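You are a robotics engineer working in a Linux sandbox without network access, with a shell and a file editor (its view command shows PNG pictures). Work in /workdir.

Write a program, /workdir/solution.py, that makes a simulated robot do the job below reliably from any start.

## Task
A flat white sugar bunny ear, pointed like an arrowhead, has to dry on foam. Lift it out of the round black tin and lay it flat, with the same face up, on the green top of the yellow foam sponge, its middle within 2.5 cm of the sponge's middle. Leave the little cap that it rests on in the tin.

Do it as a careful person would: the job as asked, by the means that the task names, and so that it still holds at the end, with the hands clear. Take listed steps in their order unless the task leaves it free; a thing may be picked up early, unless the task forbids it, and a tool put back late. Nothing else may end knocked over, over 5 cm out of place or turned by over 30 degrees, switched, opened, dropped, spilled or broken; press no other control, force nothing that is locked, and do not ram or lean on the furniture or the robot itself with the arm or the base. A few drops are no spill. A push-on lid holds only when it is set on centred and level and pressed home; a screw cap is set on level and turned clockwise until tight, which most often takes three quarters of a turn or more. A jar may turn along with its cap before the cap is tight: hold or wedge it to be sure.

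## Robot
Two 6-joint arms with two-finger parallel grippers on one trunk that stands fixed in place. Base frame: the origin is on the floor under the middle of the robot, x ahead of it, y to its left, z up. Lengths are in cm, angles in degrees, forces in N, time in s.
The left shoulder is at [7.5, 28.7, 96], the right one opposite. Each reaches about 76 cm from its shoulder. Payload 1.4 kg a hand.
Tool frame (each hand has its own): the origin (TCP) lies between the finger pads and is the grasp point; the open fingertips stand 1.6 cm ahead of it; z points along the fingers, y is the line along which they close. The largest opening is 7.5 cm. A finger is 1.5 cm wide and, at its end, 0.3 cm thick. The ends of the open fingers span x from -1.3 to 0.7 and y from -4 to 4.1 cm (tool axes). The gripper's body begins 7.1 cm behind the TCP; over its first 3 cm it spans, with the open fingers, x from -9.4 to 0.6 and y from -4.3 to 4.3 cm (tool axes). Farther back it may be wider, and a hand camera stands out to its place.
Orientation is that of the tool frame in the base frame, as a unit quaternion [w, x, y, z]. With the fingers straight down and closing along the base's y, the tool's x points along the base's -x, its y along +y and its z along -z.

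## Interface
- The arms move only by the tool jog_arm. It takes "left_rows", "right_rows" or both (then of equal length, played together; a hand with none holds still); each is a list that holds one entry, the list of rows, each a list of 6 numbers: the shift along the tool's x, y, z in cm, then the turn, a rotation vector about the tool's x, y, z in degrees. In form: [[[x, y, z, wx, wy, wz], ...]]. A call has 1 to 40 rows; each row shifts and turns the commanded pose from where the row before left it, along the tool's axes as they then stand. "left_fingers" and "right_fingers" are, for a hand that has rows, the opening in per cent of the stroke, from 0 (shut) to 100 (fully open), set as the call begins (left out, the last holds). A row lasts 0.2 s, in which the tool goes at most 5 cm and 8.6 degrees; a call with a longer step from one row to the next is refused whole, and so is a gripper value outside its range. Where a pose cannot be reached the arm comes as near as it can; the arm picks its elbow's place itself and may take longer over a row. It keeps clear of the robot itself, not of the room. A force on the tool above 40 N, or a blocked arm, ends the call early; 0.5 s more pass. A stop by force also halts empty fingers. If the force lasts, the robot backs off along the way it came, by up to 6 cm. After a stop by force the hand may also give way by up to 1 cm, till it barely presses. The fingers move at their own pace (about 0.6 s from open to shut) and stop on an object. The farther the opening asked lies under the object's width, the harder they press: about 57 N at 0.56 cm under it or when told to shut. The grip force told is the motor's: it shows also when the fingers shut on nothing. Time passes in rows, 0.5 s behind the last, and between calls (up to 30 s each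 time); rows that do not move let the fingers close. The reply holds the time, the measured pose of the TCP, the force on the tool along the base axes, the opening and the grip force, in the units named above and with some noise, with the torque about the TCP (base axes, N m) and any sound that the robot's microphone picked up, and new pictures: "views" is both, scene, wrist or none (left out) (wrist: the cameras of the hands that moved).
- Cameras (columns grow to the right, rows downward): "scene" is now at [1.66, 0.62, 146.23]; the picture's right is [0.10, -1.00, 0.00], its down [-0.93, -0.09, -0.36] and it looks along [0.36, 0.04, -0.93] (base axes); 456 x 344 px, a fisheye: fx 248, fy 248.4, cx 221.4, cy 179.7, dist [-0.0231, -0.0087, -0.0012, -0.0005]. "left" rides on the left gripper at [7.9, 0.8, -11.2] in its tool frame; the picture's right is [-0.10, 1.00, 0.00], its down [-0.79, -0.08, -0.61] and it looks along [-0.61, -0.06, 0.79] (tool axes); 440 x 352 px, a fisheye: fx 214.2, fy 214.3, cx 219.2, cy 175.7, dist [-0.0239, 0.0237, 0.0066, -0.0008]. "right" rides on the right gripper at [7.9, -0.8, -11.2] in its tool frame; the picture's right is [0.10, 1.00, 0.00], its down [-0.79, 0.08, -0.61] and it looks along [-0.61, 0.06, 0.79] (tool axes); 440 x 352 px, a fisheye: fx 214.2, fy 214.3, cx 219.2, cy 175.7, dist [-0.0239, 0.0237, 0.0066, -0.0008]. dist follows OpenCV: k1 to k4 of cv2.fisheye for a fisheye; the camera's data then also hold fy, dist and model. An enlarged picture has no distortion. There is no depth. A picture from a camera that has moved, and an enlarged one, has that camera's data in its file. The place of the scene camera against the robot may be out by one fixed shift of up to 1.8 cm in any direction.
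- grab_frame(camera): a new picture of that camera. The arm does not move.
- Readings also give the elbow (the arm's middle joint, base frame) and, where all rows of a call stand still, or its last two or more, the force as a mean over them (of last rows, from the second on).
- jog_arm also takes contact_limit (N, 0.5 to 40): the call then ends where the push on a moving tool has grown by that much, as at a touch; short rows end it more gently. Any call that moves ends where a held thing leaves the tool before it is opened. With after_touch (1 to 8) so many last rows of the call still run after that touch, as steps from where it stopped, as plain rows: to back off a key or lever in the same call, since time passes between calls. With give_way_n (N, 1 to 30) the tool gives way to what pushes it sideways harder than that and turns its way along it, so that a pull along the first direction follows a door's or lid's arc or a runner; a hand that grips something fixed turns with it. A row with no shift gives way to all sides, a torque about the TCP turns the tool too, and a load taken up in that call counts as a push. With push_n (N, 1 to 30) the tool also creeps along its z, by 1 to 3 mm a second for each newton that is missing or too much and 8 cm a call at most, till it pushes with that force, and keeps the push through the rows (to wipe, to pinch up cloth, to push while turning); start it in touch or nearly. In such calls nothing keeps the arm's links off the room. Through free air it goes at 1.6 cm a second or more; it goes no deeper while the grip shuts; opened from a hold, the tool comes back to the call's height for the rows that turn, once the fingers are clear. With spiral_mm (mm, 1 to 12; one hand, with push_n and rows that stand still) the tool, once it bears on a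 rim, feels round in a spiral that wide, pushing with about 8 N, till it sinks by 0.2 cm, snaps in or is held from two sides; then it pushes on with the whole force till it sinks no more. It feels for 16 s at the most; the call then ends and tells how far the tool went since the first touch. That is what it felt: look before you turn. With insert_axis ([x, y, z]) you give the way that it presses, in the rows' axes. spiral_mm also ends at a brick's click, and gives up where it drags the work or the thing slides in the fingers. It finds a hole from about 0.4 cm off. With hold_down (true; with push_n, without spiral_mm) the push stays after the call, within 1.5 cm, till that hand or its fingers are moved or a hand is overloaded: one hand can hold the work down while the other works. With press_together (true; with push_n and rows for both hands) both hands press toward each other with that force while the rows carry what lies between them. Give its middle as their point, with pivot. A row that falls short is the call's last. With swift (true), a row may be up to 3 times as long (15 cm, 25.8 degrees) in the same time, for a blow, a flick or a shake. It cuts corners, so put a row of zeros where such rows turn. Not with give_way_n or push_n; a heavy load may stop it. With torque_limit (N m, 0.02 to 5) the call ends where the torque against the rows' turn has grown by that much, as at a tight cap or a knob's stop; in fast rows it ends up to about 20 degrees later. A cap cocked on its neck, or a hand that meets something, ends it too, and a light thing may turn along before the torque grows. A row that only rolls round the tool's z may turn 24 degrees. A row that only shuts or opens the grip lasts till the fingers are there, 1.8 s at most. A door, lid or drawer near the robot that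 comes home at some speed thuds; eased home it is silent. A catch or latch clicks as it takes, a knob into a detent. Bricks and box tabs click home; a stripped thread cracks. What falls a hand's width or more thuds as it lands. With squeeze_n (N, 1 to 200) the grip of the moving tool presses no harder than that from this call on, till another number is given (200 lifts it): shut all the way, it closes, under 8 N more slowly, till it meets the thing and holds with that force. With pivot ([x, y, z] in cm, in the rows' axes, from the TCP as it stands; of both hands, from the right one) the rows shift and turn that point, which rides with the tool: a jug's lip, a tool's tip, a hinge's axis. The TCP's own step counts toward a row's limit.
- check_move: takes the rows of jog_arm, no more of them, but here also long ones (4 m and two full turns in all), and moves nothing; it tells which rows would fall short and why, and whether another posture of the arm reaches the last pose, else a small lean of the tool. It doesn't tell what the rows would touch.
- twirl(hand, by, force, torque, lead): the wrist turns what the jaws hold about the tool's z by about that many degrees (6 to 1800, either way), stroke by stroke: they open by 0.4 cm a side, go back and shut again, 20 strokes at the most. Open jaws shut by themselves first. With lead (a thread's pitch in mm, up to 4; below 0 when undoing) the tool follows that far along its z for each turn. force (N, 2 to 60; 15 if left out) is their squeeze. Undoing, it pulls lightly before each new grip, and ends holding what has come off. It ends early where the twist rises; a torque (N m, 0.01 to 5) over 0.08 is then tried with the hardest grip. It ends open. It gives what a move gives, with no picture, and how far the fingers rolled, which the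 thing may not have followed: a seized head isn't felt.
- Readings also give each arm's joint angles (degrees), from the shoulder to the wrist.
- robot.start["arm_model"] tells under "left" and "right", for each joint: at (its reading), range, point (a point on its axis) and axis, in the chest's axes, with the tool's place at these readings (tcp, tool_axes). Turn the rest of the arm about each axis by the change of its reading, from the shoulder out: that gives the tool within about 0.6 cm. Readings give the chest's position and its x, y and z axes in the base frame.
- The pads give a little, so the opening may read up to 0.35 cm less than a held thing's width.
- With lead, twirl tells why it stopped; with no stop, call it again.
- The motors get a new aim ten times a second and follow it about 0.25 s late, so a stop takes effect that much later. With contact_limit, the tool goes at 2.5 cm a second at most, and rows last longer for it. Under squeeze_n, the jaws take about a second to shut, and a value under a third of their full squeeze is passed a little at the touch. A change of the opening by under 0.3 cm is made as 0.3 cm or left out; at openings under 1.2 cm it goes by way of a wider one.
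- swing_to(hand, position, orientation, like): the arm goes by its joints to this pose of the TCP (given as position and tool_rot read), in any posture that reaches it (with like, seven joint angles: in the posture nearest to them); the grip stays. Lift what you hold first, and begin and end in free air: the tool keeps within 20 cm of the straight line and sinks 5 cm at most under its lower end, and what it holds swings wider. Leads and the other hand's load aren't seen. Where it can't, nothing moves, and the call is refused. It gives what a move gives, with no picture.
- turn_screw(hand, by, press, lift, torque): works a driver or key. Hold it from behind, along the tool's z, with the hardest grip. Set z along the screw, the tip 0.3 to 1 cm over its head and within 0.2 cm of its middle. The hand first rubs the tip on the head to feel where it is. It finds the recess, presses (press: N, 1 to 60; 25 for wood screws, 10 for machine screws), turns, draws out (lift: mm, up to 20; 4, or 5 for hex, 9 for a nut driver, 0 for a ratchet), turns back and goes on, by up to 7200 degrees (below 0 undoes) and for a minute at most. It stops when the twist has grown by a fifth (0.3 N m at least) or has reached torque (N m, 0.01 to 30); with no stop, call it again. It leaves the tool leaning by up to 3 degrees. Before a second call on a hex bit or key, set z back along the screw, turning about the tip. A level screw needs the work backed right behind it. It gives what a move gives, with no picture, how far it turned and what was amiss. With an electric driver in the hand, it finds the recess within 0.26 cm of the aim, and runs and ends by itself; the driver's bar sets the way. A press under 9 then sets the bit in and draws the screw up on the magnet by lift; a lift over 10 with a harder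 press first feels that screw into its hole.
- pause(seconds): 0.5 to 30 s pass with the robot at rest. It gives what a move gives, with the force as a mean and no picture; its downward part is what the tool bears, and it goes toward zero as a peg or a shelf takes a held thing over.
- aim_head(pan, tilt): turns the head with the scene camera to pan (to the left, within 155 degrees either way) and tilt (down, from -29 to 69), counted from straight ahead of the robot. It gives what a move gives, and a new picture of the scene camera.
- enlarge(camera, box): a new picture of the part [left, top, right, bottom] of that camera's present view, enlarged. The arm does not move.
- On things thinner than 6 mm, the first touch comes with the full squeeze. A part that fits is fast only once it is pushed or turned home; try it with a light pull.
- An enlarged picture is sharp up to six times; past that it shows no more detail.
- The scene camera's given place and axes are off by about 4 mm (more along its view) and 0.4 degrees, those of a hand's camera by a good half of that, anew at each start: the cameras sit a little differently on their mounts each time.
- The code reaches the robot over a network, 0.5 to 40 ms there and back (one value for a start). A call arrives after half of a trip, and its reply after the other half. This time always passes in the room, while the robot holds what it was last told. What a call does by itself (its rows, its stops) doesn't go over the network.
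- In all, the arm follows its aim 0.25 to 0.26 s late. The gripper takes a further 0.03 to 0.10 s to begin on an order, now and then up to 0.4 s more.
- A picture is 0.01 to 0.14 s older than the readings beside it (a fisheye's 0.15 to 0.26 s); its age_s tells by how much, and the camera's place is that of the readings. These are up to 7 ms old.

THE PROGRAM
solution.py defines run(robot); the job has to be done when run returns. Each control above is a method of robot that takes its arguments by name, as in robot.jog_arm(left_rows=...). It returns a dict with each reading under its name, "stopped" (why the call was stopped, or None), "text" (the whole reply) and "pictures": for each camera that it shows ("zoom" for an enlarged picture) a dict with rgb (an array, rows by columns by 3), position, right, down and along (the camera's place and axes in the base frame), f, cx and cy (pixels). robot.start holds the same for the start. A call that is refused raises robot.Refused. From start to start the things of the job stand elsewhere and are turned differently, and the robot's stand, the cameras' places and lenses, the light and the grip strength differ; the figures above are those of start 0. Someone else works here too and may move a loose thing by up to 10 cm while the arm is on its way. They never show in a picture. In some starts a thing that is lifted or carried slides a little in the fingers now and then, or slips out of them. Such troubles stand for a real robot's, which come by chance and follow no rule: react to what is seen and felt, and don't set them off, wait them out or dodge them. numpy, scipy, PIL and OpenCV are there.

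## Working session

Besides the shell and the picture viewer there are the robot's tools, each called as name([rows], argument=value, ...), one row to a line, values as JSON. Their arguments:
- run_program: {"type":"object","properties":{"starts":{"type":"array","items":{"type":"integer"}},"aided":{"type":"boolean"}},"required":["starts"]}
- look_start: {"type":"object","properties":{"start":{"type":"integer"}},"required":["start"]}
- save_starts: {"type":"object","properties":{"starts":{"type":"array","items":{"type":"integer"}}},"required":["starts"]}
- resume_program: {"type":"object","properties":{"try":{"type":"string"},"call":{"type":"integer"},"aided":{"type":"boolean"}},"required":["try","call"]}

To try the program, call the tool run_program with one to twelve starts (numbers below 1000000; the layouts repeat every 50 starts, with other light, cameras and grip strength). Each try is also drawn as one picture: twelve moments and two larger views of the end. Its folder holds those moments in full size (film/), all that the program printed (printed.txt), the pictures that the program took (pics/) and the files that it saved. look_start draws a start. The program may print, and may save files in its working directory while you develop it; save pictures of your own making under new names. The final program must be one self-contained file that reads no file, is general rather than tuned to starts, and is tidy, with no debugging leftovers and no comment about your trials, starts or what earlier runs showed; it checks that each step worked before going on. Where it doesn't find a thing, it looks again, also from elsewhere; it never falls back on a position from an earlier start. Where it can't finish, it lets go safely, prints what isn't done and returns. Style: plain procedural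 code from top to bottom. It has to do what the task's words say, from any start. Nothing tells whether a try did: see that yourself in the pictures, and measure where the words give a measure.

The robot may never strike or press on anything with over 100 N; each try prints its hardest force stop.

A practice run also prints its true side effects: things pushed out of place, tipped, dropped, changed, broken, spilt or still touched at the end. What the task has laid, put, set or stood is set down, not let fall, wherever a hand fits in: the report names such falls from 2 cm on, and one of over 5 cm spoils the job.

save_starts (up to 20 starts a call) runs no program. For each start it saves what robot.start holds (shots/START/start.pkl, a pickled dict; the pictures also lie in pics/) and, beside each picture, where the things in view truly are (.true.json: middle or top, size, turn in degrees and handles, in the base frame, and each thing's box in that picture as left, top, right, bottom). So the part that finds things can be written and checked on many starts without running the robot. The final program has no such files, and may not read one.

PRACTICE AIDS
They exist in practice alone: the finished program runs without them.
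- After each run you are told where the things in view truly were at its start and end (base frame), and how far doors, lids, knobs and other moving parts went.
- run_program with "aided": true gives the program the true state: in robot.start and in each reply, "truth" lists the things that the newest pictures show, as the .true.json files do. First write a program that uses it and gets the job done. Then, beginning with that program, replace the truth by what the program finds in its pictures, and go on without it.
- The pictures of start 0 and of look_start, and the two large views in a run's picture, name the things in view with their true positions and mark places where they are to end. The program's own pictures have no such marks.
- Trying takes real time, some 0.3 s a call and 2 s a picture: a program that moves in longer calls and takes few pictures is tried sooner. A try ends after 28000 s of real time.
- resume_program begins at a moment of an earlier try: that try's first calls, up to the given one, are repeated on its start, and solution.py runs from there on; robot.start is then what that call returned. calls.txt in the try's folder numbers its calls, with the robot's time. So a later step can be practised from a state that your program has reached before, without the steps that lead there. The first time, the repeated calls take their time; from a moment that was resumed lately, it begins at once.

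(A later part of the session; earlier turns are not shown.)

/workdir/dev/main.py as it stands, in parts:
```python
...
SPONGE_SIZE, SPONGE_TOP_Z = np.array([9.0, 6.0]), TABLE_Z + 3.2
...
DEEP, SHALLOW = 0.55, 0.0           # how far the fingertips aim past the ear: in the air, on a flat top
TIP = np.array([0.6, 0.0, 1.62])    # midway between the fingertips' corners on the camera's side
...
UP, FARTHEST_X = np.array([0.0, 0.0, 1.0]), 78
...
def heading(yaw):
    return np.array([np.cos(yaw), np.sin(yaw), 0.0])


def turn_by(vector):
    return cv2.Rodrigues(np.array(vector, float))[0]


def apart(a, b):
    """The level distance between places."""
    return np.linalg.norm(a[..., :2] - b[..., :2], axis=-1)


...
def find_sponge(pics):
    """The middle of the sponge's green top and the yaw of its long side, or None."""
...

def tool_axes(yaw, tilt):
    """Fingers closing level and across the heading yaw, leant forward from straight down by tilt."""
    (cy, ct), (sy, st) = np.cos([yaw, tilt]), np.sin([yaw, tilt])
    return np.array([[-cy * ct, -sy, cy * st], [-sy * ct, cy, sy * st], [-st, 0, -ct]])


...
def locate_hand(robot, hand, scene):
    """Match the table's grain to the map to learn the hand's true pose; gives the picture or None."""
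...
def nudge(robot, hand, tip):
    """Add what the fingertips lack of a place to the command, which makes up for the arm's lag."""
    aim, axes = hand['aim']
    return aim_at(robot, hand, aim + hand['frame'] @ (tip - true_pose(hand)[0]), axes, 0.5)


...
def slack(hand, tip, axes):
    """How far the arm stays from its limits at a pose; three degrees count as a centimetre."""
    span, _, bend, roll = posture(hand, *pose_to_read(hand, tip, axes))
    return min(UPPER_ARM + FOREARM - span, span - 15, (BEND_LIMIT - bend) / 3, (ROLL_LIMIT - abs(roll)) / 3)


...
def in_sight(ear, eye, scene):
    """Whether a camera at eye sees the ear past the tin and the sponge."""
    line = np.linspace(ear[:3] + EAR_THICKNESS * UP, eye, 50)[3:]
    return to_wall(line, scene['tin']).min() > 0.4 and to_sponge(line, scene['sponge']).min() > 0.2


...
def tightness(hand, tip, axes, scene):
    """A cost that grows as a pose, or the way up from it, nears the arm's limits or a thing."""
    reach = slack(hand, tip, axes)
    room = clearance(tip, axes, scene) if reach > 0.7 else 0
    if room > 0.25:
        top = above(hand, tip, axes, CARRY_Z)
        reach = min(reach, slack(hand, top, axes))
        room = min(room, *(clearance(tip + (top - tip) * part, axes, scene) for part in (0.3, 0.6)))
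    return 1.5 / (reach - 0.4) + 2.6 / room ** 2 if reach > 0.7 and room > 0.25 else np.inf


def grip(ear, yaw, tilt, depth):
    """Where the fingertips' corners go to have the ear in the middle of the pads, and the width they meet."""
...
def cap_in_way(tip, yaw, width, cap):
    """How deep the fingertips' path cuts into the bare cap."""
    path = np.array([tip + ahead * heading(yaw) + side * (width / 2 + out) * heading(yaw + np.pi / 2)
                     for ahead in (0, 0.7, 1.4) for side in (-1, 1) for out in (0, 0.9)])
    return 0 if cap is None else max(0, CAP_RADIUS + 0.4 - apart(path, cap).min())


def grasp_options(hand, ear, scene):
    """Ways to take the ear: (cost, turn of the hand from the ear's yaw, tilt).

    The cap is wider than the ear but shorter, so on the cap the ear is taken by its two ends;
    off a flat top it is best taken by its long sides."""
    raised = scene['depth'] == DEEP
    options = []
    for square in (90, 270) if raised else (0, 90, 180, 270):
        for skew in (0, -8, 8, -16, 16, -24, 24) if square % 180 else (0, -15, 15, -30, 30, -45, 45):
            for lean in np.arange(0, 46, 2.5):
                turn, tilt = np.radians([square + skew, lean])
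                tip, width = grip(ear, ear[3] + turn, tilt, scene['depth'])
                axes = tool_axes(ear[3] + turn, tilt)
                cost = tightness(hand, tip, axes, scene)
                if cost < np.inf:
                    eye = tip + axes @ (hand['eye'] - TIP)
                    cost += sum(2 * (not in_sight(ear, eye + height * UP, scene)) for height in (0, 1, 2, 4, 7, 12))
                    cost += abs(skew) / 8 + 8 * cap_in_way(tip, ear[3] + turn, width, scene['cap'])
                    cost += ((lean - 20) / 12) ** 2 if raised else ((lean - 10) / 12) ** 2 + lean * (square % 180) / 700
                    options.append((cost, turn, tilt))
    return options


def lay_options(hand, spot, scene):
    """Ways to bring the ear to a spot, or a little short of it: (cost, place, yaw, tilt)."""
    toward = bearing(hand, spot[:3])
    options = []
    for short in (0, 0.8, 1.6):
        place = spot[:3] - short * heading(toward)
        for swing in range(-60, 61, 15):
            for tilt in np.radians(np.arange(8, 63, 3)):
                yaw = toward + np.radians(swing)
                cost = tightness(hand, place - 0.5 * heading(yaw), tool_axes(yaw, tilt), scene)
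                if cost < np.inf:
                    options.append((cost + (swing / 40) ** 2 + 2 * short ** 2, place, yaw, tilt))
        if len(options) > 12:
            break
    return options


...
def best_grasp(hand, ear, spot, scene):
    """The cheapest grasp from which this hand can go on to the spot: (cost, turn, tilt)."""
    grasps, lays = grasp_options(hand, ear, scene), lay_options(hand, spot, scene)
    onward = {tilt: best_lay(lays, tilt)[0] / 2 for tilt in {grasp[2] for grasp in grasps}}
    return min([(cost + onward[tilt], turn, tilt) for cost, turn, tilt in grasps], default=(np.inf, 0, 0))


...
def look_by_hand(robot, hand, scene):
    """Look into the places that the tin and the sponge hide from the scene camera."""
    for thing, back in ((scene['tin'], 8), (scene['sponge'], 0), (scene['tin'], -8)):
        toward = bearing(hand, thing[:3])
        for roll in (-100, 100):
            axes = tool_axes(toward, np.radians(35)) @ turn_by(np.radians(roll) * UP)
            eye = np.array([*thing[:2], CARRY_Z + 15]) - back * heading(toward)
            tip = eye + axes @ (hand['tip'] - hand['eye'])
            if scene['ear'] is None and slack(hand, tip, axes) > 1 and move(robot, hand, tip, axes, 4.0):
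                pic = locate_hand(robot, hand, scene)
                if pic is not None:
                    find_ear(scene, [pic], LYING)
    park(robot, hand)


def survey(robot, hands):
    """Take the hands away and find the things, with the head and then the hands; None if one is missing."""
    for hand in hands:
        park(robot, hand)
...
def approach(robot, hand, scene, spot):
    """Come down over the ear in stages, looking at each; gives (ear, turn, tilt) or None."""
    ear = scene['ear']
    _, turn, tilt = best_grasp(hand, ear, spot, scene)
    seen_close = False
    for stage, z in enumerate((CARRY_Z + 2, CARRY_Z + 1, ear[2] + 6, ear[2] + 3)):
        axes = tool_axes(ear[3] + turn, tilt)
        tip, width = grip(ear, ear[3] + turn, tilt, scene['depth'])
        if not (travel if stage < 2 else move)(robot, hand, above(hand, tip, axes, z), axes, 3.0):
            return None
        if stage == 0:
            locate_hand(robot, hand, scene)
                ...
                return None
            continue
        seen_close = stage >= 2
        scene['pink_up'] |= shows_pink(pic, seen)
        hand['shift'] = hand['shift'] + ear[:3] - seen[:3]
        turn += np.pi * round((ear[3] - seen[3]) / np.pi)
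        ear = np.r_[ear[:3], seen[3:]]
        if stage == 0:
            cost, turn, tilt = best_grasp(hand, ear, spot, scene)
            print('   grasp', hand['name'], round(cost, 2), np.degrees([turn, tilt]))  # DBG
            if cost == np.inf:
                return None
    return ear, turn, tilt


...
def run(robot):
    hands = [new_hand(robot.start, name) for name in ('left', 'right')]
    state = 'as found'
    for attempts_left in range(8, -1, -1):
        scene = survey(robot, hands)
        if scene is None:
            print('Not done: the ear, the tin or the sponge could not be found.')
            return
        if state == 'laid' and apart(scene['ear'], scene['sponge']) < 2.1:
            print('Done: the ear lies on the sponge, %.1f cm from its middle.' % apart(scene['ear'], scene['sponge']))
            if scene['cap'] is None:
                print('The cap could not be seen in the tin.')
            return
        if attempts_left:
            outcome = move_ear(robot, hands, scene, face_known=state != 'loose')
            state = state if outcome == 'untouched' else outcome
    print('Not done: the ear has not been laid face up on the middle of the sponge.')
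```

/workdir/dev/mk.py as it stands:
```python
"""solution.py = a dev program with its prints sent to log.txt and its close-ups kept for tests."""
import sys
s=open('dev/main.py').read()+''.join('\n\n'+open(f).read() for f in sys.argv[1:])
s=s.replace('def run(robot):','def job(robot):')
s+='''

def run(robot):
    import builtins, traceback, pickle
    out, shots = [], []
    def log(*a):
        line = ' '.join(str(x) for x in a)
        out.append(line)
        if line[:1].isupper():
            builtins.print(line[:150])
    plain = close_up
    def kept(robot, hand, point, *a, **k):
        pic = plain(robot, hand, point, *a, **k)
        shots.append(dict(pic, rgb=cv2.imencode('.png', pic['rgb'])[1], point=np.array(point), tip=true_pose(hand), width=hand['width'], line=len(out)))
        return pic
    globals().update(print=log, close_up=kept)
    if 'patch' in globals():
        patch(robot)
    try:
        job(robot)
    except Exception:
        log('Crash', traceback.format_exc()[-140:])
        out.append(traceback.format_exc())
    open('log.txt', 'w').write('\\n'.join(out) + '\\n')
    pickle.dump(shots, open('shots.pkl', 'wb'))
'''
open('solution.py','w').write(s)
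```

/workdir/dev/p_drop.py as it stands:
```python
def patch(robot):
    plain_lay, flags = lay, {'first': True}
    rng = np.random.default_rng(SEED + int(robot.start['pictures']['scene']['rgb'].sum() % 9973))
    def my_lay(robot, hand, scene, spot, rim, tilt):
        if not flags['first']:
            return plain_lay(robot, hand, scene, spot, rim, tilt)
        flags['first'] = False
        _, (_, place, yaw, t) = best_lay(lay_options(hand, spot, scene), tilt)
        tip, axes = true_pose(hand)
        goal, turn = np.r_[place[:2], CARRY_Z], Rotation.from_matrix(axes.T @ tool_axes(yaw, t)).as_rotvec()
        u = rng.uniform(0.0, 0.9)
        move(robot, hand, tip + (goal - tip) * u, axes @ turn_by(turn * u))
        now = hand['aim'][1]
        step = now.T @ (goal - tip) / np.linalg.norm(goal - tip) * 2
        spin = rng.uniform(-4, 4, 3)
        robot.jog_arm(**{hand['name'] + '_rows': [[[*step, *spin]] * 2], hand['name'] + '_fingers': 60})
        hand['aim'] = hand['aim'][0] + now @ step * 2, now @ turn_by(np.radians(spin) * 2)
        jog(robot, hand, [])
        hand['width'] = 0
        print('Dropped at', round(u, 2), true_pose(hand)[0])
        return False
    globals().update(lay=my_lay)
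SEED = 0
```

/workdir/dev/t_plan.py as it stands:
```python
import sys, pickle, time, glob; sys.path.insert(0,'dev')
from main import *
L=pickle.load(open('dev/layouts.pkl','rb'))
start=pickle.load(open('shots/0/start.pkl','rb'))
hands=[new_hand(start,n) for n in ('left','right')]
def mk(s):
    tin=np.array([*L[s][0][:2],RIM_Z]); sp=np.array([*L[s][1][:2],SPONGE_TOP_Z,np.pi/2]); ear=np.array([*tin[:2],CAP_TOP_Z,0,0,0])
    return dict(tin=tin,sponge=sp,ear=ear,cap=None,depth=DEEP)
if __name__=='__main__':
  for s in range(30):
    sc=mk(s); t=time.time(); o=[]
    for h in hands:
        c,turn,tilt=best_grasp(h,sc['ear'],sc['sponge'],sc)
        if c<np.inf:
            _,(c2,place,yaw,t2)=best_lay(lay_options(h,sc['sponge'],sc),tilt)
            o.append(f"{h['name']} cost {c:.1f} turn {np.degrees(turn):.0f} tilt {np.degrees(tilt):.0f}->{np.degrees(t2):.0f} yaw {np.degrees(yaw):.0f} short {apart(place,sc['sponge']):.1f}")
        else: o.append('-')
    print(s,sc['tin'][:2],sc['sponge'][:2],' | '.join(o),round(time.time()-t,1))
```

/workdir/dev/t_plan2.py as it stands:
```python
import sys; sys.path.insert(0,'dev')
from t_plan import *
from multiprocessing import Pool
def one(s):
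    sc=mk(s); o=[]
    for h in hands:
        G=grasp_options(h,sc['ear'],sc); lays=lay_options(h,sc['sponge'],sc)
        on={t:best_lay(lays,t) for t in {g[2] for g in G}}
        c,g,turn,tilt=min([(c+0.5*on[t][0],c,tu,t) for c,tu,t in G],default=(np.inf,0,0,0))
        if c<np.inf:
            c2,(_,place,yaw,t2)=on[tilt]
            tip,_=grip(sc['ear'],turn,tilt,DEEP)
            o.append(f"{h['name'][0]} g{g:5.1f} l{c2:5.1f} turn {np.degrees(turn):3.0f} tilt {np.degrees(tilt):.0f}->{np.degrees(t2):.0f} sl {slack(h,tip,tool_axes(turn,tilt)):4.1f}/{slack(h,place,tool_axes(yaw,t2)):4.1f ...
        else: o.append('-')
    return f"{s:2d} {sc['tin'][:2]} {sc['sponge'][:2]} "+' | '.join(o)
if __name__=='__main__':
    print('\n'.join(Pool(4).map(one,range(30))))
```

```bash
cd /workdir && python - <<'E'
s=open('dev/main.py').read()
def rep(a,b,n=1):
    global s
    assert s.count(a)==n,(a,s.count(a))
    s=s.replace(a,b)
rep('''def tool_axes(yaw, tilt):
    """Fingers closing level and across the heading yaw, leant forward from straight down by tilt."""
    (cy, ct), (sy, st) = np.cos([yaw, tilt]), np.sin([yaw, tilt])
    return np.array([[-cy * ct, -sy, cy * st], [-sy * ct, cy, sy * st], [-st, 0, -ct]])
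''','''def tool_axes(yaw, tilt, cant=0):
    """Fingers closing across the heading yaw, leant from straight down: forward by tilt, sideways by cant."""
    (cy, ct), (sy, st) = np.cos([yaw, tilt]), np.sin([yaw, tilt])
    axes = np.array([[-cy * ct, -sy, cy * st], [-sy * ct, cy, sy * st], [-st, 0, -ct]])
    return turn_by(cant * heading(yaw)) @ axes
''')
rep("return 1.5 / (reach - 0.4) + 2.6 / room ** 2 if","return 5 / reach ** 2 + 2.6 / room ** 2 if")
i=s.index("def grasp_options"); j=s.index("def lay_options")
s=s[:i]+'''def grasp_styles(raised):
    """Grasps to choose from: (cost, turn of the hand from the ear's yaw, tilt, cant), in degrees.

    The cap is wider than the ear but shorter, so on the cap the ear is taken by its two ends, and there
    is room to cant the hand for more reach.  Off a flat top it is best taken by its long sides."""
    tilts = np.arange(0, 46, 2.5)
    if raised:
        return [((skew / 7) ** 2 + ((tilt - 20) / 12) ** 2 + (cant / 8) ** 2, ends + skew, tilt, cant)
                for ends in (90, 270) for skew in range(-16, 17, 8) for tilt in tilts for cant in range(-10, 11, 5)]
    turns = ([(abs(skew) / 8, sides + skew) for sides in (0, 180) for skew in range(-45, 46, 15)]
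             + [(1.3 + abs(skew) / 8, ends + skew) for ends in (90, 270) for skew in range(-24, 25, 8)])
    return [(cost + ((tilt - 10) / 12) ** 2 + tilt / 12 * (60 < turn % 180 < 120), turn, tilt, 0)
            for cost, turn in turns for tilt in tilts]


def grasp_options(hand, ear, scene):
    """The grasps that this hand has reach and room for: (cost, turn, tilt, cant)."""
    options = []
    for cost, *angles in grasp_styles(raised=scene['depth'] == DEEP):
        turn, tilt, cant = np.radians(angles)
        tip, width = grip(ear, ear[3] + turn, tilt, scene['depth'])
        axes = tool_axes(ear[3] + turn, tilt, cant)
        cost += tightness(hand, tip, axes, scene)
        if cost < np.inf:
            eye = tip + axes @ (hand['eye'] - TIP)
            cost += sum(2 * (not in_sight(ear, eye + height * UP, scene)) for height in (0, 1, 2, 4, 7, 12))
            options.append((cost + 8 * cap_in_way(tip, ear[3] + turn, width, scene['cap']), turn, tilt, cant))
    return options


'''+s[j:]
s=s.replace("[(1.3 + abs(skew) / 8, ends + skew)","[(abs(skew) / 8, ends + skew)").replace("+ tilt / 12 * (60 < turn % 180 < 120)","+ tilt / 8 * (60 < turn % 180 < 120)")
rep('''the spot: (cost, turn, tilt)."""''','''the spot: (cost, turn, tilt, cant)."""''')
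rep("min([(cost + onward[tilt], turn, tilt) for cost, turn, tilt in grasps], default=(np.inf, 0, 0))",
    "min([(cost + onward[tilt], turn, tilt, cant) for cost, turn, tilt, cant in grasps],\n               default=(np.inf, 0, 0, 0))")
rep("    _, turn, tilt = best_grasp(hand, ear, spot, scene)","    _, turn, tilt, cant = best_grasp(hand, ear, spot, scene)")
rep('''        axes = tool_axes(ear[3] + turn, tilt)
        tip, width = grip(ear, ear[3] + turn, tilt, scene['depth'])
        if not (travel''','''        axes = tool_axes(ear[3] + turn, tilt, cant)
        tip, width = grip(ear, ear[3] + turn, tilt, scene['depth'])
        if not (travel''')
rep("cost, turn, tilt = best_grasp(hand, ear, spot, scene)","cost, turn, tilt, cant = best_grasp(hand, ear, spot, scene)")
rep("np.degrees([turn, tilt]))  # DBG","np.degrees([turn, tilt, cant]), 'slack', slack(hand, grip(ear, ear[3] + turn, tilt, scene['depth'])[0], tool_axes(ear[3] + turn, tilt, cant)).round(1))  # DBG")
rep('''    pic = locate_hand(robot, hand, scene)
    sponge = None if pic is None else find_sponge([pic])
    print('      sponge', sponge, 'w', hand['width'])  # DBG
    if sponge is not None and apart(sponge, scene['sponge']) > (2.5 if low else 1.2):
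        scene['sponge'][:] = sponge
        return True
    if sponge is None and not low and not scene.get('looked again'):
''','''    pic = locate_hand(robot, hand, scene)
    sponge = None if pic is None or pic['position'][2] < SPONGE_TOP_Z + 6 else find_sponge([pic])
    moved = np.inf if sponge is None else apart(sponge, scene['sponge'])
    print('      sponge', sponge, 'w', hand['width'])  # DBG
    if (2.5 if low else 1.2) < moved < 12:
        scene['sponge'][:] = sponge
        return True
    if moved >= 12 and not low and not scene.get('looked again'):
''')
rep("scene['sponge']) < 2.1:","scene['sponge']) < 1.9:")
open('dev/main.py','w').write(s)
t=open('dev/t_plan2.py').read()
t=t.replace("c,g,turn,tilt=min([(c+0.5*on[t][0],c,tu,t) for c,tu,t in G],default=(np.inf,0,0,0))","c,g,turn,tilt,cant=min([(c+0.5*on[t][0],c,tu,t,ca) for c,tu,t,ca in G],default=(np.inf,0,0,0,0))").replace("tool_axes(turn,tilt))","tool_axes(turn,tilt,cant))").replace(" sl {"," cant {np.degrees(cant):.0f} sl {")
open('dev/t_plan2.py','w').write(t)
E
time python dev/t_plan2.py
```

```text
 0 [ 51. -15.] [48.7 18.1] l g 13.7 l  0.1 turn 278 tilt 38->38 cant 10 sl  1.7/16.1 short 0.0 | r g  1.0 l  2.2 turn  90 tilt 25->41 cant 0 sl  7.5/ 2.0 short 0.0
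 1 [ 46.  -14.2] [47.8 19.2] l g  4.1 l  0.1 turn 270 tilt 25->26 cant 10 sl  1.7/16.2 short 0.0 | r g  0.8 l  2.4 turn  90 tilt 25->41 cant 0 sl 12.2/ 1.8 short 0.0
 2 [38.6 -7. ] [40.8 19.5] l g  0.7 l  0.0 turn 270 tilt 20->20 cant 0 sl  7.2/16.6 short 0.0 | r g  0.6 l  1.5 turn  90 tilt 22->32 cant 0 sl 16.2/ 1.9 short 0.0
 3 [ 51.  -16.9] [51.3  2.6] l g 18.6 l  0.1 turn 286 tilt 40->41 cant 10 sl  1.6/13.3 short 0.0 | r g  0.8 l  0.8 turn  90 tilt 22->29 cant 0 sl  7.6/ 5.1 short 0.0
 4 [ 56.  -16.9] [58.5  0. ] - | r g  1.3 l  2.4 turn  90 tilt 20->32 cant 0 sl  2.5/ 1.9 short 0.0
 5 [ 55.5 -12. ] [50.3 22.9] l g 17.9 l  0.1 turn 278 tilt 42->41 cant 10 sl  1.4/15.4 short 0.0 | r g  1.7 l  5.1 turn  90 tilt 25->53 cant 0 sl  2.5/ 2.0 short 0.0
 6 [ 56. -14.] [57.  14.3] l g 23.9 l  0.1 turn 286 tilt 45->44 cant 10 sl  1.3/14.1 short 0.0 | r g  1.7 l  4.2 turn  90 tilt 25->50 cant 0 sl  2.4/ 2.4 short 0.0
 7 [ 51.  -12.9] [59.5 20.4] l g 10.5 l  0.2 turn 278 tilt 32->35 cant 10 sl  1.6/ 9.3 short 0.0 | r g  1.0 l 14.4 turn  90 tilt 25->59 cant 0 sl  7.1/ 1.1 short 1.6
 8 [51.  -2.5] [53.5 23. ] l g  1.9 l  0.1 turn 270 tilt 22->23 cant 5 sl  2.8/10.1 short 0.0 | r g  1.6 l  7.8 turn  90 tilt 25->56 cant 0 sl  3.8/ 1.7 short 0.8
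 9 [46.4 -7. ] [45.7 27.3] l g  1.7 l  0.0 turn 270 tilt 25->26 cant 0 sl  2.9/17.2 short 0.0 | r g  0.9 l  5.8 turn  90 tilt 25->53 cant 0 sl  9.7/ 1.3 short 0.0
10 [ 51.  -12.1] [47.8 10.8] l g  9.7 l  0.1 turn 278 tilt 32->32 cant 10 sl  2.1/16.1 short 0.0 | r g  0.9 l  1.1 turn  90 tilt 22->29 cant 0 sl  6.6/ 2.6 short 0.0
11 [41.8 -7. ] [50.9 24.8] l g  1.1 l  0.1 turn 270 tilt 25->26 cant 0 sl  6.4/14.2 short 0.0 | r g  0.8 l  7.2 turn  90 tilt 25->56 cant 0 sl 13.9/ 1.2 short 0.0
12 [ 50.4 -12. ] [51.9 22.1] l g  9.0 l  0.1 turn 270 tilt 30->29 cant 10 sl  1.5/14.2 short 0.0 | r g  1.0 l  5.4 turn  90 tilt 25->53 cant 0 sl  7.4/ 1.6 short 0.0
13 [ 51.  -12.5] [53.7  3.6] l g 10.0 l  0.4 turn 278 tilt 32->35 cant 10 sl  1.9/ 9.1 short 0.0 | r g  0.9 l  2.0 turn  90 tilt 22->29 cant 0 sl  6.7/ 2.4 short 0.0
14 [51.  -7.6] [52.4 20. ] l g  3.2 l  0.1 turn 270 tilt 25->26 cant 10 sl  2.4/12.0 short 0.0 | r g  1.3 l  4.4 turn  90 tilt 25->50 cant 0 sl  5.6/ 1.7 short 0.0
15 [ 51.  -23.6] [55.3  2.7] - | r g  0.6 l  1.4 turn  90 tilt 20->29 cant 0 sl  8.1/ 1.8 short 0.0
16 [ 46.  -15.7] [38.4  2.1] l g  7.2 l  0.1 turn 270 tilt 28->29 cant 10 sl  1.4/17.9 short 0.0 | r g  0.5 l  0.2 turn  90 tilt 18->17 cant 0 sl 11.6/ 9.7 short 0.0
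17 [45.2 -7. ] [50.4 27.9] l g  1.4 l  0.1 turn 270 tilt 20->20 cant 0 sl  2.3/12.2 short 0.0 | r g  0.8 l 11.3 turn  90 tilt 25->59 cant 0 sl 10.8/ 0.8 short 0.8
18 [ 49.1 -12. ] [43.  18.8] l g  6.2 l  0.1 turn 270 tilt 28->26 cant 10 sl  1.8/16.1 short 0.0 | r g  0.7 l  1.7 turn  90 tilt 22->35 cant 0 sl  8.4/ 2.5 short 0.0
19 [ 51.  -14.6] [47.9 21.7] l g 13.3 l  0.1 turn 278 tilt 38->38 cant 10 sl  2.0/14.6 short 0.0 | r g  1.0 l  3.4 turn  90 tilt 25->47 cant 0 sl  7.4/ 2.2 short 0.0
20 [ 56.  -17.3] [54.7 14.7] - | r g  1.7 l  3.2 turn  90 tilt 25->44 cant 0 sl  2.9/ 1.5 short 0.0
21 [ 48.2 -17. ] [48.5  9.7] l g 12.2 l  0.1 turn 270 tilt 38->38 cant 10 sl  1.8/17.7 short 0.0 | r g  0.6 l  1.3 turn  90 tilt 20->29 cant 0 sl 10.1/ 2.8 short 0.0
22 [ 51.  -14.1] [48.9 14.8] l g 12.5 l  0.1 turn 270 tilt 38->38 cant 10 sl  1.7/17.3 short 0.0 | r g  0.9 l  1.9 turn  90 tilt 22->35 cant 0 sl  7.0/ 1.7 short 0.0
23 [51.  -4.1] [58.4 12.4] l g  2.0 l  0.6 turn 270 tilt 25->29 cant 5 sl  2.6/ 5.7 short 0.0 | r g  1.5 l  6.5 turn  90 tilt 25->50 cant -5 sl  6.4/ 1.9 short 0.0
24 [51.  -7.1] [52.4 13.2] l g  3.2 l  0.1 turn 270 tilt 25->26 cant 10 sl  2.7/10.1 short 0.0 | r g  1.3 l  2.5 turn  90 tilt 25->41 cant 0 sl  5.5/ 2.5 short 0.0
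25 [ 40. -12.] [35.5  9. ] l g  1.4 l  0.1 turn 270 tilt 20->20 cant 0 sl  2.6/16.4 short 0.0 | r g  0.5 l  0.2 turn  90 tilt 18->20 cant 0 sl 16.0/ 7.8 short 0.0
26 [56.  -8.8] [60.7  9.9] l g 14.3 l  0.3 turn 278 tilt 38->41 cant 10 sl  1.5/ 8.0 short 0.0 | r g  2.0 l  5.0 turn  90 tilt 25->50 cant -5 sl  3.4/ 1.6 short 0.0
27 [49.4 -7. ] [49.9 10.3] l g  2.2 l  0.3 turn 270 tilt 25->26 cant 5 sl  2.2/11.3 short 0.0 | r g  0.9 l  2.0 turn  90 tilt 22->32 cant 0 sl  6.5/ 2.8 short 0.0
28 [ 51.  -23.5] [57.1  5.5] - | r g  0.9 l  1.7 turn  90 tilt 25->38 cant 0 sl  8.2/ 2.8 short 0.0
29 [ 43. -12.] [40.9 11. ] l g  1.8 l  0.1 turn 270 tilt 25->26 cant 0 sl  2.2/17.1 short 0.0 | r g  0.5 l  0.6 turn  90 tilt 20->26 cant 0 sl 13.7/ 5.7 short 0.0
real	0m14.758s
user	0m28.093s
sys	0m0.167s
```

```bash
cd /workdir && sed -i 's/for short in (0, 0.8, 1.6):/for short in (0, 0.6, 1.2):/; s/(swing \/ 40) \*\* 2 + 2 \* short \*\* 2/(swing \/ 40) ** 2 + 4 * short ** 2/' dev/main.py && python dev/mk.py && cat > dev/summ.py <<'E'
import sys,glob,re
for d in sorted(glob.glob(f'runs/{sys.argv[1]}_start*')):
    L=open(d+'/log.txt').read().split('\n'); o=[]
    for i,l in enumerate(L):
        t=l.strip()
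        if t.startswith('grasp'): o.append('\n     '+re.sub(' +',' ',t[6:]))
        elif t.startswith('see'):
            m=re.search(r'tip-ear \[(.*)\]',t).group(1).split(); o.append(('?' if 'None' in t else '')+'%.1f'%float(m[2]))
        elif t.startswith('lifted'): o.append('w'+t[7:])
        elif t.startswith('risen'): o.append('r'+t.split()[1])
        elif t.startswith('lay'):
            x='L'+re.sub(' +',' ',t[t.rindex('['):])
            if o[-1]!=x: o.append(x)
        elif t.startswith('down'):
            m=re.search(r'\[(.*)\]',t).group(1).split(); o.append('d%.1f'%float(m[2]))
        elif t.startswith('stalled'): o.append('STALL')
        elif t.startswith('NOT'): o.append('NOLOC')
        elif l[:1].isupper(): o.append('|'+t[:44]+'|')
    print(d[5:],' '.join(o).lstrip())
E
```

```text
(no output)
```

run_program(starts=[26,76,126,7,57,5,56,23,24,14,58], aided=true)

```text
start 26: the program ran to its end; ended at 68 s after 53 calls; force stops 0; side effects: none; picture: runs/034_start26/film.png
truly, at the start (base frame, cm): sugar bunny ear middle [56.0, -8.8, 77.7], turned 0.0 degrees; sponge middle [60.7, 9.9, 77.6]; cake tin middle [56.0, -8.8, 79.7], turned -90.0 degrees
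truly, at the end (base frame, cm): sugar bunny ear middle [60.2, 9.8, 79.4], turned -64.0 degrees; sponge middle [60.6, 9.8, 77.6]
truly, parts that move: golden syrup bottle flip lid turns from 0 (shut) to 150 (open) degrees: -0 at the start, -0 to -0 on the way, -0 at the end
Done: the ear lies on the sponge, 0.2 cm from its middle.

start 76: the program ran to its end; ended at 68 s after 50 calls; force stops 0; side effects: none; picture: runs/034_start76/film.png
truly, at the start (base frame, cm): sugar bunny ear middle [56.0, -8.8, 77.7], turned 0.0 degrees; sponge middle [60.7, 9.9, 77.6]; cake tin middle [56.0, -8.8, 79.7], turned -90.0 degrees
truly, at the end (base frame, cm): sugar bunny ear middle [60.1, 9.4, 79.4], turned -63.0 degrees; sponge middle [60.5, 9.7, 77.6]
truly, parts that move: golden syrup bottle flip lid turns from 0 (shut) to 150 (open) degrees: -0 at the start, -0 to -0 on the way, -0 at the end
Done: the ear lies on the sponge, 0.3 cm from its middle.

start 126: the program ran to its end; ended at 69 s after 52 calls; force stops 0; side effects: none; picture: runs/034_start126/film.png
truly, at the start (base frame, cm): sugar bunny ear middle [56.0, -8.8, 77.7], turned 0.0 degrees; sponge middle [60.7, 9.9, 77.6]; cake tin middle [56.0, -8.8, 79.7], turned -90.0 degrees
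truly, at the end (base frame, cm): sugar bunny ear middle [60.5, 9.3, 79.4], turned -62.0 degrees; sponge middle [60.9, 9.2, 77.6]
truly, parts that move: golden syrup bottle flip lid turns from 0 (shut) to 150 (open) degrees: -0 at the start, -0 to -0 on the way, -0 at the end
Done: the ear lies on the sponge, 0.2 cm from its middle.

start 7: the program ran to its end; ended at 66 s after 49 calls; force stops 0; side effects: none; picture: runs/034_start7/film.png
truly, at the start (base frame, cm): sugar bunny ear middle [51.0, -12.9, 77.7], turned 0.0 degrees; sponge middle [59.5, 20.4, 77.6]; cake tin middle [51.0, -12.9, 79.7], turned -90.0 degrees; lid middle [51.0, -12.9, 76.9], turned -90.0 degrees
truly, at the end (base frame, cm): sugar bunny ear middle [59.2, 20.3, 79.4], turned 80.0 degrees; sponge middle [59.4, 20.5, 77.6]
truly, parts that move: golden syrup bottle flip lid turns from 0 (shut) to 150 (open) degrees: -0 at the start, -0 to -0 on the way, -0 at the end
Done: the ear lies on the sponge, 0.1 cm from its middle.

start 57: the program ran to its end; ended at 69 s after 51 calls; force stops 0; side effects: none; picture: runs/034_start57/film.png
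truly, at the start (base frame, cm): sugar bunny ear middle [51.0, -12.9, 77.7], turned 0.0 degrees; sponge middle [59.5, 20.4, 77.6]; cake tin middle [51.0, -12.9, 79.7], turned -90.0 degrees
truly, at the end (base frame, cm): sugar bunny ear middle [59.0, 20.4, 79.4], turned 81.0 degrees; sponge middle [59.4, 20.5, 77.6]
truly, parts that move: golden syrup bottle flip lid turns from 0 (shut) to 150 (open) degrees: -0 at the start, -0 to -0 on the way, -0 at the end
Done: the ear lies on the sponge, 0.1 cm from its middle.

start 5: the program ran to its end; ended at 67 s after 50 calls; force stops 0; side effects: none; picture: runs/034_start5/film.png
truly, at the start (base frame, cm): sugar bunny ear middle [55.5, -12.0, 77.7], turned 0.0 degrees; sponge middle [50.3, 22.9, 77.6]; cake tin middle [55.5, -12.0, 79.7], turned -90.0 degrees
truly, at the end (base frame, cm): sugar bunny ear middle [50.2, 22.9, 79.4], turned -38.0 degrees; sponge middle [50.3, 22.8, 77.6]
truly, parts that move: golden syrup bottle flip lid turns from 0 (shut) to 150 (open) degrees: -0 at the start, -0 to -0 on the way, -0 at the end
Done: the ear lies on the sponge, 0.3 cm from its middle.

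start 56: the program ran to its end; ended at 69 s after 51 calls; force stops 0; side effects: none; picture: runs/034_start56/film.png
truly, at the start (base frame, cm): sugar bunny ear middle [56.0, -14.0, 77.7], turned 0.0 degrees; sponge middle [57.0, 14.3, 77.6]; cake tin middle [56.0, -14.0, 79.7], turned -90.0 degrees
truly, at the end (base frame, cm): sugar bunny ear middle [57.0, 14.5, 79.4], turned -49.0 degrees; sponge middle [57.0, 14.3, 77.6]
truly, parts that move: golden syrup bottle flip lid turns from 0 (shut) to 150 (open) degrees: -0 at the start, -0 to -0 on the way, -0 at the end
Done: the ear lies on the sponge, 0.3 cm from its middle.

start 23: the program ran to its end; ended at 77 s after 57 calls; force stops 0; side effects: none; picture: runs/034_start23/film.png
truly, at the start (base frame, cm): sugar bunny ear middle [51.0, -4.1, 77.7], turned 0.0 degrees; sponge middle [58.4, 12.4, 77.6]; cake tin middle [51.0, -4.1, 79.7], turned -90.0 degrees; lid middle [51.0, -4.1, 76.9], turned -90.0 degrees; tub lid middle [71.5, 19.4, 76.4], turned -90.0 degrees
truly, at the end (base frame, cm): sugar bunny ear middle [58.2, 12.5, 79.4], turned 71.0 degrees; sponge middle [58.4, 12.4, 77.6]
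truly, parts that move: golden syrup bottle flip lid turns from 0 (shut) to 150 (open) degrees: -0 at the start, -0 to -0 on the way, -0 at the end
Done: the ear lies on the sponge, 0.1 cm from its middle.

start 24: the program ran to its end; ended at 71 s after 49 calls; force stops 0; side effects: none; picture: runs/034_start24/film.png
truly, at the start (base frame, cm): sugar bunny ear middle [51.0, -7.1, 77.7], turned 0.0 degrees; sponge middle [52.4, 13.2, 77.6]; cake tin middle [51.0, -7.1, 79.7], turned -90.0 degrees; ramekin middle [67.5, -4.6, 78.3], turned -90.0 degrees
truly, at the end (base frame, cm): sugar bunny ear middle [52.0, 12.9, 79.4], turned -62.0 degrees; sponge middle [52.3, 13.1, 77.6]
truly, parts that move: golden syrup bottle flip lid turns from 0 (shut) to 150 (open) degrees: -0 at the start, -0 to -0 on the way, -0 at the end
Done: the ear lies on the sponge, 0.1 cm from its middle.

start 14: the program ran to its end; ended at 69 s after 55 calls; force stops 0; side effects: none; picture: runs/034_start14/film.png
truly, at the start (base frame, cm): sugar bunny ear middle [51.0, -7.6, 77.7], turned 0.0 degrees; sponge middle [52.4, 20.0, 77.6]; cake tin middle [51.0, -7.6, 79.7], turned -90.0 degrees; ramekin middle [67.5, -5.1, 78.3], turned -90.0 degrees
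truly, at the end (base frame, cm): sugar bunny ear middle [52.1, 19.9, 79.4], turned 79.0 degrees; sponge middle [52.4, 20.0, 77.6]
truly, parts that move: golden syrup bottle flip lid turns from 0 (shut) to 150 (open) degrees: -0 at the start, -0 to -0 on the way, -0 at the end
Done: the ear lies on the sponge, 0.2 cm from its middle.

start 58: the program ran to its end; ended at 70 s after 55 calls; force stops 0; side effects: none; picture: runs/034_start58/film.png
truly, at the start (base frame, cm): sugar bunny ear middle [51.0, -2.5, 77.7], turned 0.0 degrees; sponge middle [53.5, 23.0, 77.6]; cake tin middle [51.0, -2.5, 79.7], turned -90.0 degrees; lid middle [51.0, -2.5, 76.9], turned -90.0 degrees
truly, at the end (base frame, cm): sugar bunny ear middle [53.0, 23.0, 79.4], turned 80.0 degrees; sponge middle [53.5, 23.0, 77.6]
truly, parts that move: golden syrup bottle flip lid turns from 0 (shut) to 150 (open) degrees: -0 at the start, -0 to -0 on the way, -0 at the end
Done: the ear lies on the sponge, 0.3 cm from its middle.
```

```bash
cd /workdir && python dev/summ.py 034
```

```text
034_start126 right 6.72 [ 90. 25. -10.] slack 2.8 0.9 0.5 -0.0 -0.5 -0.6 w3.35 r3.35 L[22.43 56. ] d1.7 d1.3 d0.7 d0.0 |Done: the ear lies on the sponge, 0.2 cm fro|
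034_start14 left 3.27 [270. 25. 10.] slack 2.5 0.9 0.8 -0.1 -0.1 -0.1 -0.5 -0.6 w3.37 r3.37 L[-10.46 26. ] d1.8 d0.9 d0.4 |Done: the ear lies on the sponge, 0.2 cm fro|
034_start23 left 2.02 [270. 22.5 5. ] slack 3.1 1.3 -0.3 0.2 -0.5 0.0 -0.4 -0.7 -0.7 w3.38 r3.38 L[-19.65 26. ] d1.9 d0.9 d0.3 |Done: the ear lies on the sponge, 0.1 cm fro|
034_start24 right 2.22 [90. 25. 0.] slack 6.6 0.8 -0.1 -0.7 -1.0 w3.42 r3.42 L[27.7 38. ] d1.7 d1.0 d0.1 |Done: the ear lies on the sponge, 0.1 cm fro|
034_start26 right 6.75 [ 90. 25. -10.] slack 3.1 1.2 -0.2 -0.5 -0.5 -0.5 -0.6 w3.36 r3.36 L[20.96 56. ] d1.6 d1.4 d0.5 |Done: the ear lies on the sponge, 0.2 cm fro|
034_start5 right 5.35 [90. 25. -5.] slack 3.4 0.9 -0.1 -0.6 -0.8 w3.38 r3.38 L[49.81 56. ] d1.1 d1.1 d0.9 d0.1 |Done: the ear lies on the sponge, 0.3 cm fro|
034_start56 right 4.28 [90. 22.5 -5. ] slack 3.6 0.9 -0.0 -0.7 -0.8 w3.4 r3.4 L[40.79 50. ] d1.4 d0.8 d0.5 d0.5 d-0.0 |Done: the ear lies on the sponge, 0.3 cm fro|
034_start57 left 8.81 [270. 30. 10.] slack 1.6 0.8 ?-0.2 ?-0.3 ?-0.5 ?-0.6 w3.38 r3.38 L[-10.6 32. ] d1.7 d1.0 d0.2 |Done: the ear lies on the sponge, 0.1 cm fro|
034_start58 left 1.83 [270. 20. 5.] slack 2.5 0.7 0.6 -0.7 0.6 -0.8 -0.8 -0.8 w3.39 r3.39 L[-10.5 20. ] d1.7 d0.9 d0.2 |Done: the ear lies on the sponge, 0.3 cm fro|
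034_start7 left 9.39 [270. 30. 10.] slack 1.4 0.9 ?-0.6 ?-0.6 ?-0.6 w3.38 r3.38 L[-11.29 32. ] d1.7 d0.7 d0.3 |Done: the ear lies on the sponge, 0.1 cm fro|
034_start76 right 6.72 [ 90. 25. -10.] slack 3.0 0.9 -0.1 -0.5 -0.6 w3.37 r3.37 L[21.8 56. ] d1.0 d1.2 d1.0 d0.3 |Done: the ear lies on the sponge, 0.3 cm fro|
```

```bash
cd /workdir && grep -h "see\|grasp\|approach" runs/034_start23/log.txt runs/034_start58/log.txt runs/034_start14/log.txt | cut -c1-140; sed -n '/^def pinch/,/^def holding/p' dev/main.py
```

```text
   approach 89.0 [50.91 -5.21 77.7   6.27  0.    0.  ] 1.0
   grasp left 2.02 [270.   22.5   5. ] slack 3.1
   approach 88.0 [50.91 -5.23 77.59  6.27 -0.   -0.  ] 1.0
   approach 83.5 [50.91 -5.41 77.49  6.27 -0.    0.  ] 1.0
   approach 80.5 [50.87 -5.3  77.59  6.27 -0.   -0.  ] 1.0
      see [50.93 -5.3  77.44  6.28  0.   -0.  ] 1.0 w 4.79 tip-ear [0.25 0.35 1.29]
      see [50.93 -5.37 77.47  6.28  0.   -0.  ] 1.0 w 4.79 tip-ear [-0.25  0.74 -0.35]
      see [50.9  -5.28 77.45  6.28  0.   -0.  ] 1.0 w 4.79 tip-ear [0.28 0.31 0.24]
      see [50.95 -5.33 77.48  6.28  0.   -0.  ] 1.0 w 4.79 tip-ear [-0.21  0.69 -0.51]
      see [50.91 -5.31 77.43  6.28  0.   -0.  ] 1.0 w 4.79 tip-ear [0.17 0.4  0.02]
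      see [50.89 -5.38 77.46  6.28  0.   -0.  ] 1.0 w 4.79 tip-ear [ 0.13  0.43 -0.39]
      see [50.91 -5.38 77.46  6.28  0.   -0.  ] 1.0 w 4.79 tip-ear [-0.01  0.52 -0.73]
      see [50.82 -5.38 77.45  6.29  0.   -0.  ] 1.0 w 3.38 tip-ear [ 0.09  0.41 -0.73]
   approach 89.0 [49.84 -3.84 77.18  6.28  0.   -0.  ] 1.0
   grasp left 1.83 [270.  20.   5.] slack 2.5
   approach 88.0 [49.76 -3.54 77.49  6.28  0.   -0.  ] 1.0
   approach 83.5 [49.74 -3.55 77.55  6.28  0.   -0.  ] 1.0
   approach 80.5 [49.73 -3.53 77.5   6.28 -0.   -0.  ] 1.0
      see [49.71 -3.53 77.48  6.28  0.   -0.  ] 1.0 w 4.79 tip-ear [-0.16  0.83  0.65]
      see [49.71 -3.56 77.48  6.28  0.   -0.  ] 1.0 w 4.79 tip-ear [0.42 0.3  0.59]
      see [49.7  -3.6  77.52  6.28  0.   -0.  ] 1.0 w 4.79 tip-ear [-0.46  0.8  -0.72]
      see [49.68 -3.55 77.47  6.29  0.   -0.  ] 1.0 w 4.79 tip-ear [0.42 0.12 0.61]
      see [49.74 -3.54 77.52  6.28  0.   -0.  ] 1.0 w 4.79 tip-ear [-0.24  0.58 -0.81]
      see [49.76 -3.5  77.47  6.29  0.   -0.  ] 1.0 w 4.79 tip-ear [-0.22  0.57 -0.79]
      see [49.66 -3.45 77.6   6.29  0.   -0.  ] 1.0 w 3.39 tip-ear [ 0.08  0.36 -0.83]
   approach 89.0 [51.   -6.02 77.3   6.28 -0.    0.  ] 1.0
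   grasp left 3.27 [270.  25.  10.] slack 2.5
   approach 88.0 [50.87 -5.86 77.55  6.28  0.   -0.  ] 1.0
   approach 83.5 [50.94 -5.83 77.5   6.28  0.   -0.  ] 1.0
   approach 80.5 [50.87 -5.83 77.57  6.29  0.01 -0.  ] 1.0
      see [50.78 -6.   77.5   6.29  0.   -0.  ] 1.0 w 4.79 tip-ear [0.14 0.68 0.91]
      see [50.75 -6.   77.49  6.29  0.   -0.  ] 1.0 w 4.79 tip-ear [0.19 0.26 0.83]
      see [50.78 -6.02 77.48  6.29  0.   -0.  ] 1.0 w 4.79 tip-ear [-0.14  0.56 -0.11]
      see [50.81 -5.95 77.48  6.29  0.   -0.  ] 1.0 w 4.79 tip-ear [-0.15  0.56 -0.1 ]
      see [50.84 -5.95 77.46  6.3   0.   -0.  ] 1.0 w 4.79 tip-ear [-0.04  0.48 -0.08]
      see [50.8  -5.93 77.46  6.3   0.   -0.  ] 1.0 w 4.79 tip-ear [ 0.09  0.35 -0.5 ]
      see [50.78 -5.98 77.46  6.3   0.   -0.  ] 1.0 w 3.37 tip-ear [ 0.15  0.24 -0.62]
def pinch(robot, hand, ear, yaw, tilt, depth, leeway):
    """Lower the fingertips on either side of the ear and shut them.

    Gives the ear's mid-level rim about the fingertips, in tool axes, or None."""
    for height in (1.4, 1.1, 1.1, 1.1, 0.5, 0, -0.1, -0.1):
        tip = true_pose(hand)[0]
        goal, width = grip(ear, yaw, tilt, depth)
        if height == 1.1 and apart(goal, tip) < 0.2:
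            continue
        if height < 0 and tip[2] < goal[2] + 0.12:
            break
        goal[2] = min(goal[2] + height, tip[2] - 0.35 * (height == 0))
        if not nudge(robot, hand, goal):
            return None
        seen = track(robot, hand, ear, leeway, 0.7)
        ear = ear if seen is None else seen
    set_fingers(robot, hand, 0, SQUEEZE)
    for _ in range(5):
        if hand['width'] > width + 0.05:    # the fingertips bear too hard on the top to slide over it
            print('      stalled', hand['width'], width, true_pose(hand)[0] - ear[:3])  # DBG
            nudge(robot, hand, true_pose(hand)[0] + 0.2 * UP)
    track(robot, hand, ear, leeway, 0.7)  # DBG
    if not (1.8 < hand['width'] < 2.4 or -0.55 < hand['width'] - width < 0.35):
        print('The fingers did not close on the ear alone.')
        return None
    tip, axes = true_pose(hand)
    rim = (outline(ear, (*EAR_RIM[:2], EAR_THICKNESS / 2)) - tip) @ axes
    return rim - [0, rim[:, 1].mean(), 0]


def holding(hand):
```

```bash
cd /workdir && python - <<'E'
s=open('dev/main.py').read()
def rep(a,b,n=1):
    global s
    assert s.count(a)==n,(a,s.count(a))
    s=s.replace(a,b)
rep('''        goal[2] = min(goal[2] + height, tip[2] - 0.35 * (height == 0))
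        if not nudge(robot, hand, goal):
''','''        goal[2] = min(goal[2] + height, tip[2] - 0.35 * (height == 0))
        if height < 1.4:    # a stretched arm overshoots small sideways steps
            goal[:2] = tip[:2] + 0.6 * (goal - tip)[:2]
        if not nudge(robot, hand, goal):
''')
open('dev/main.py','w').write(s)
E
sed -i 's/^SEED = .*/SEED = 1/' dev/p_drop.py && python dev/mk.py dev/p_drop.py
```

```text
(no output)
```

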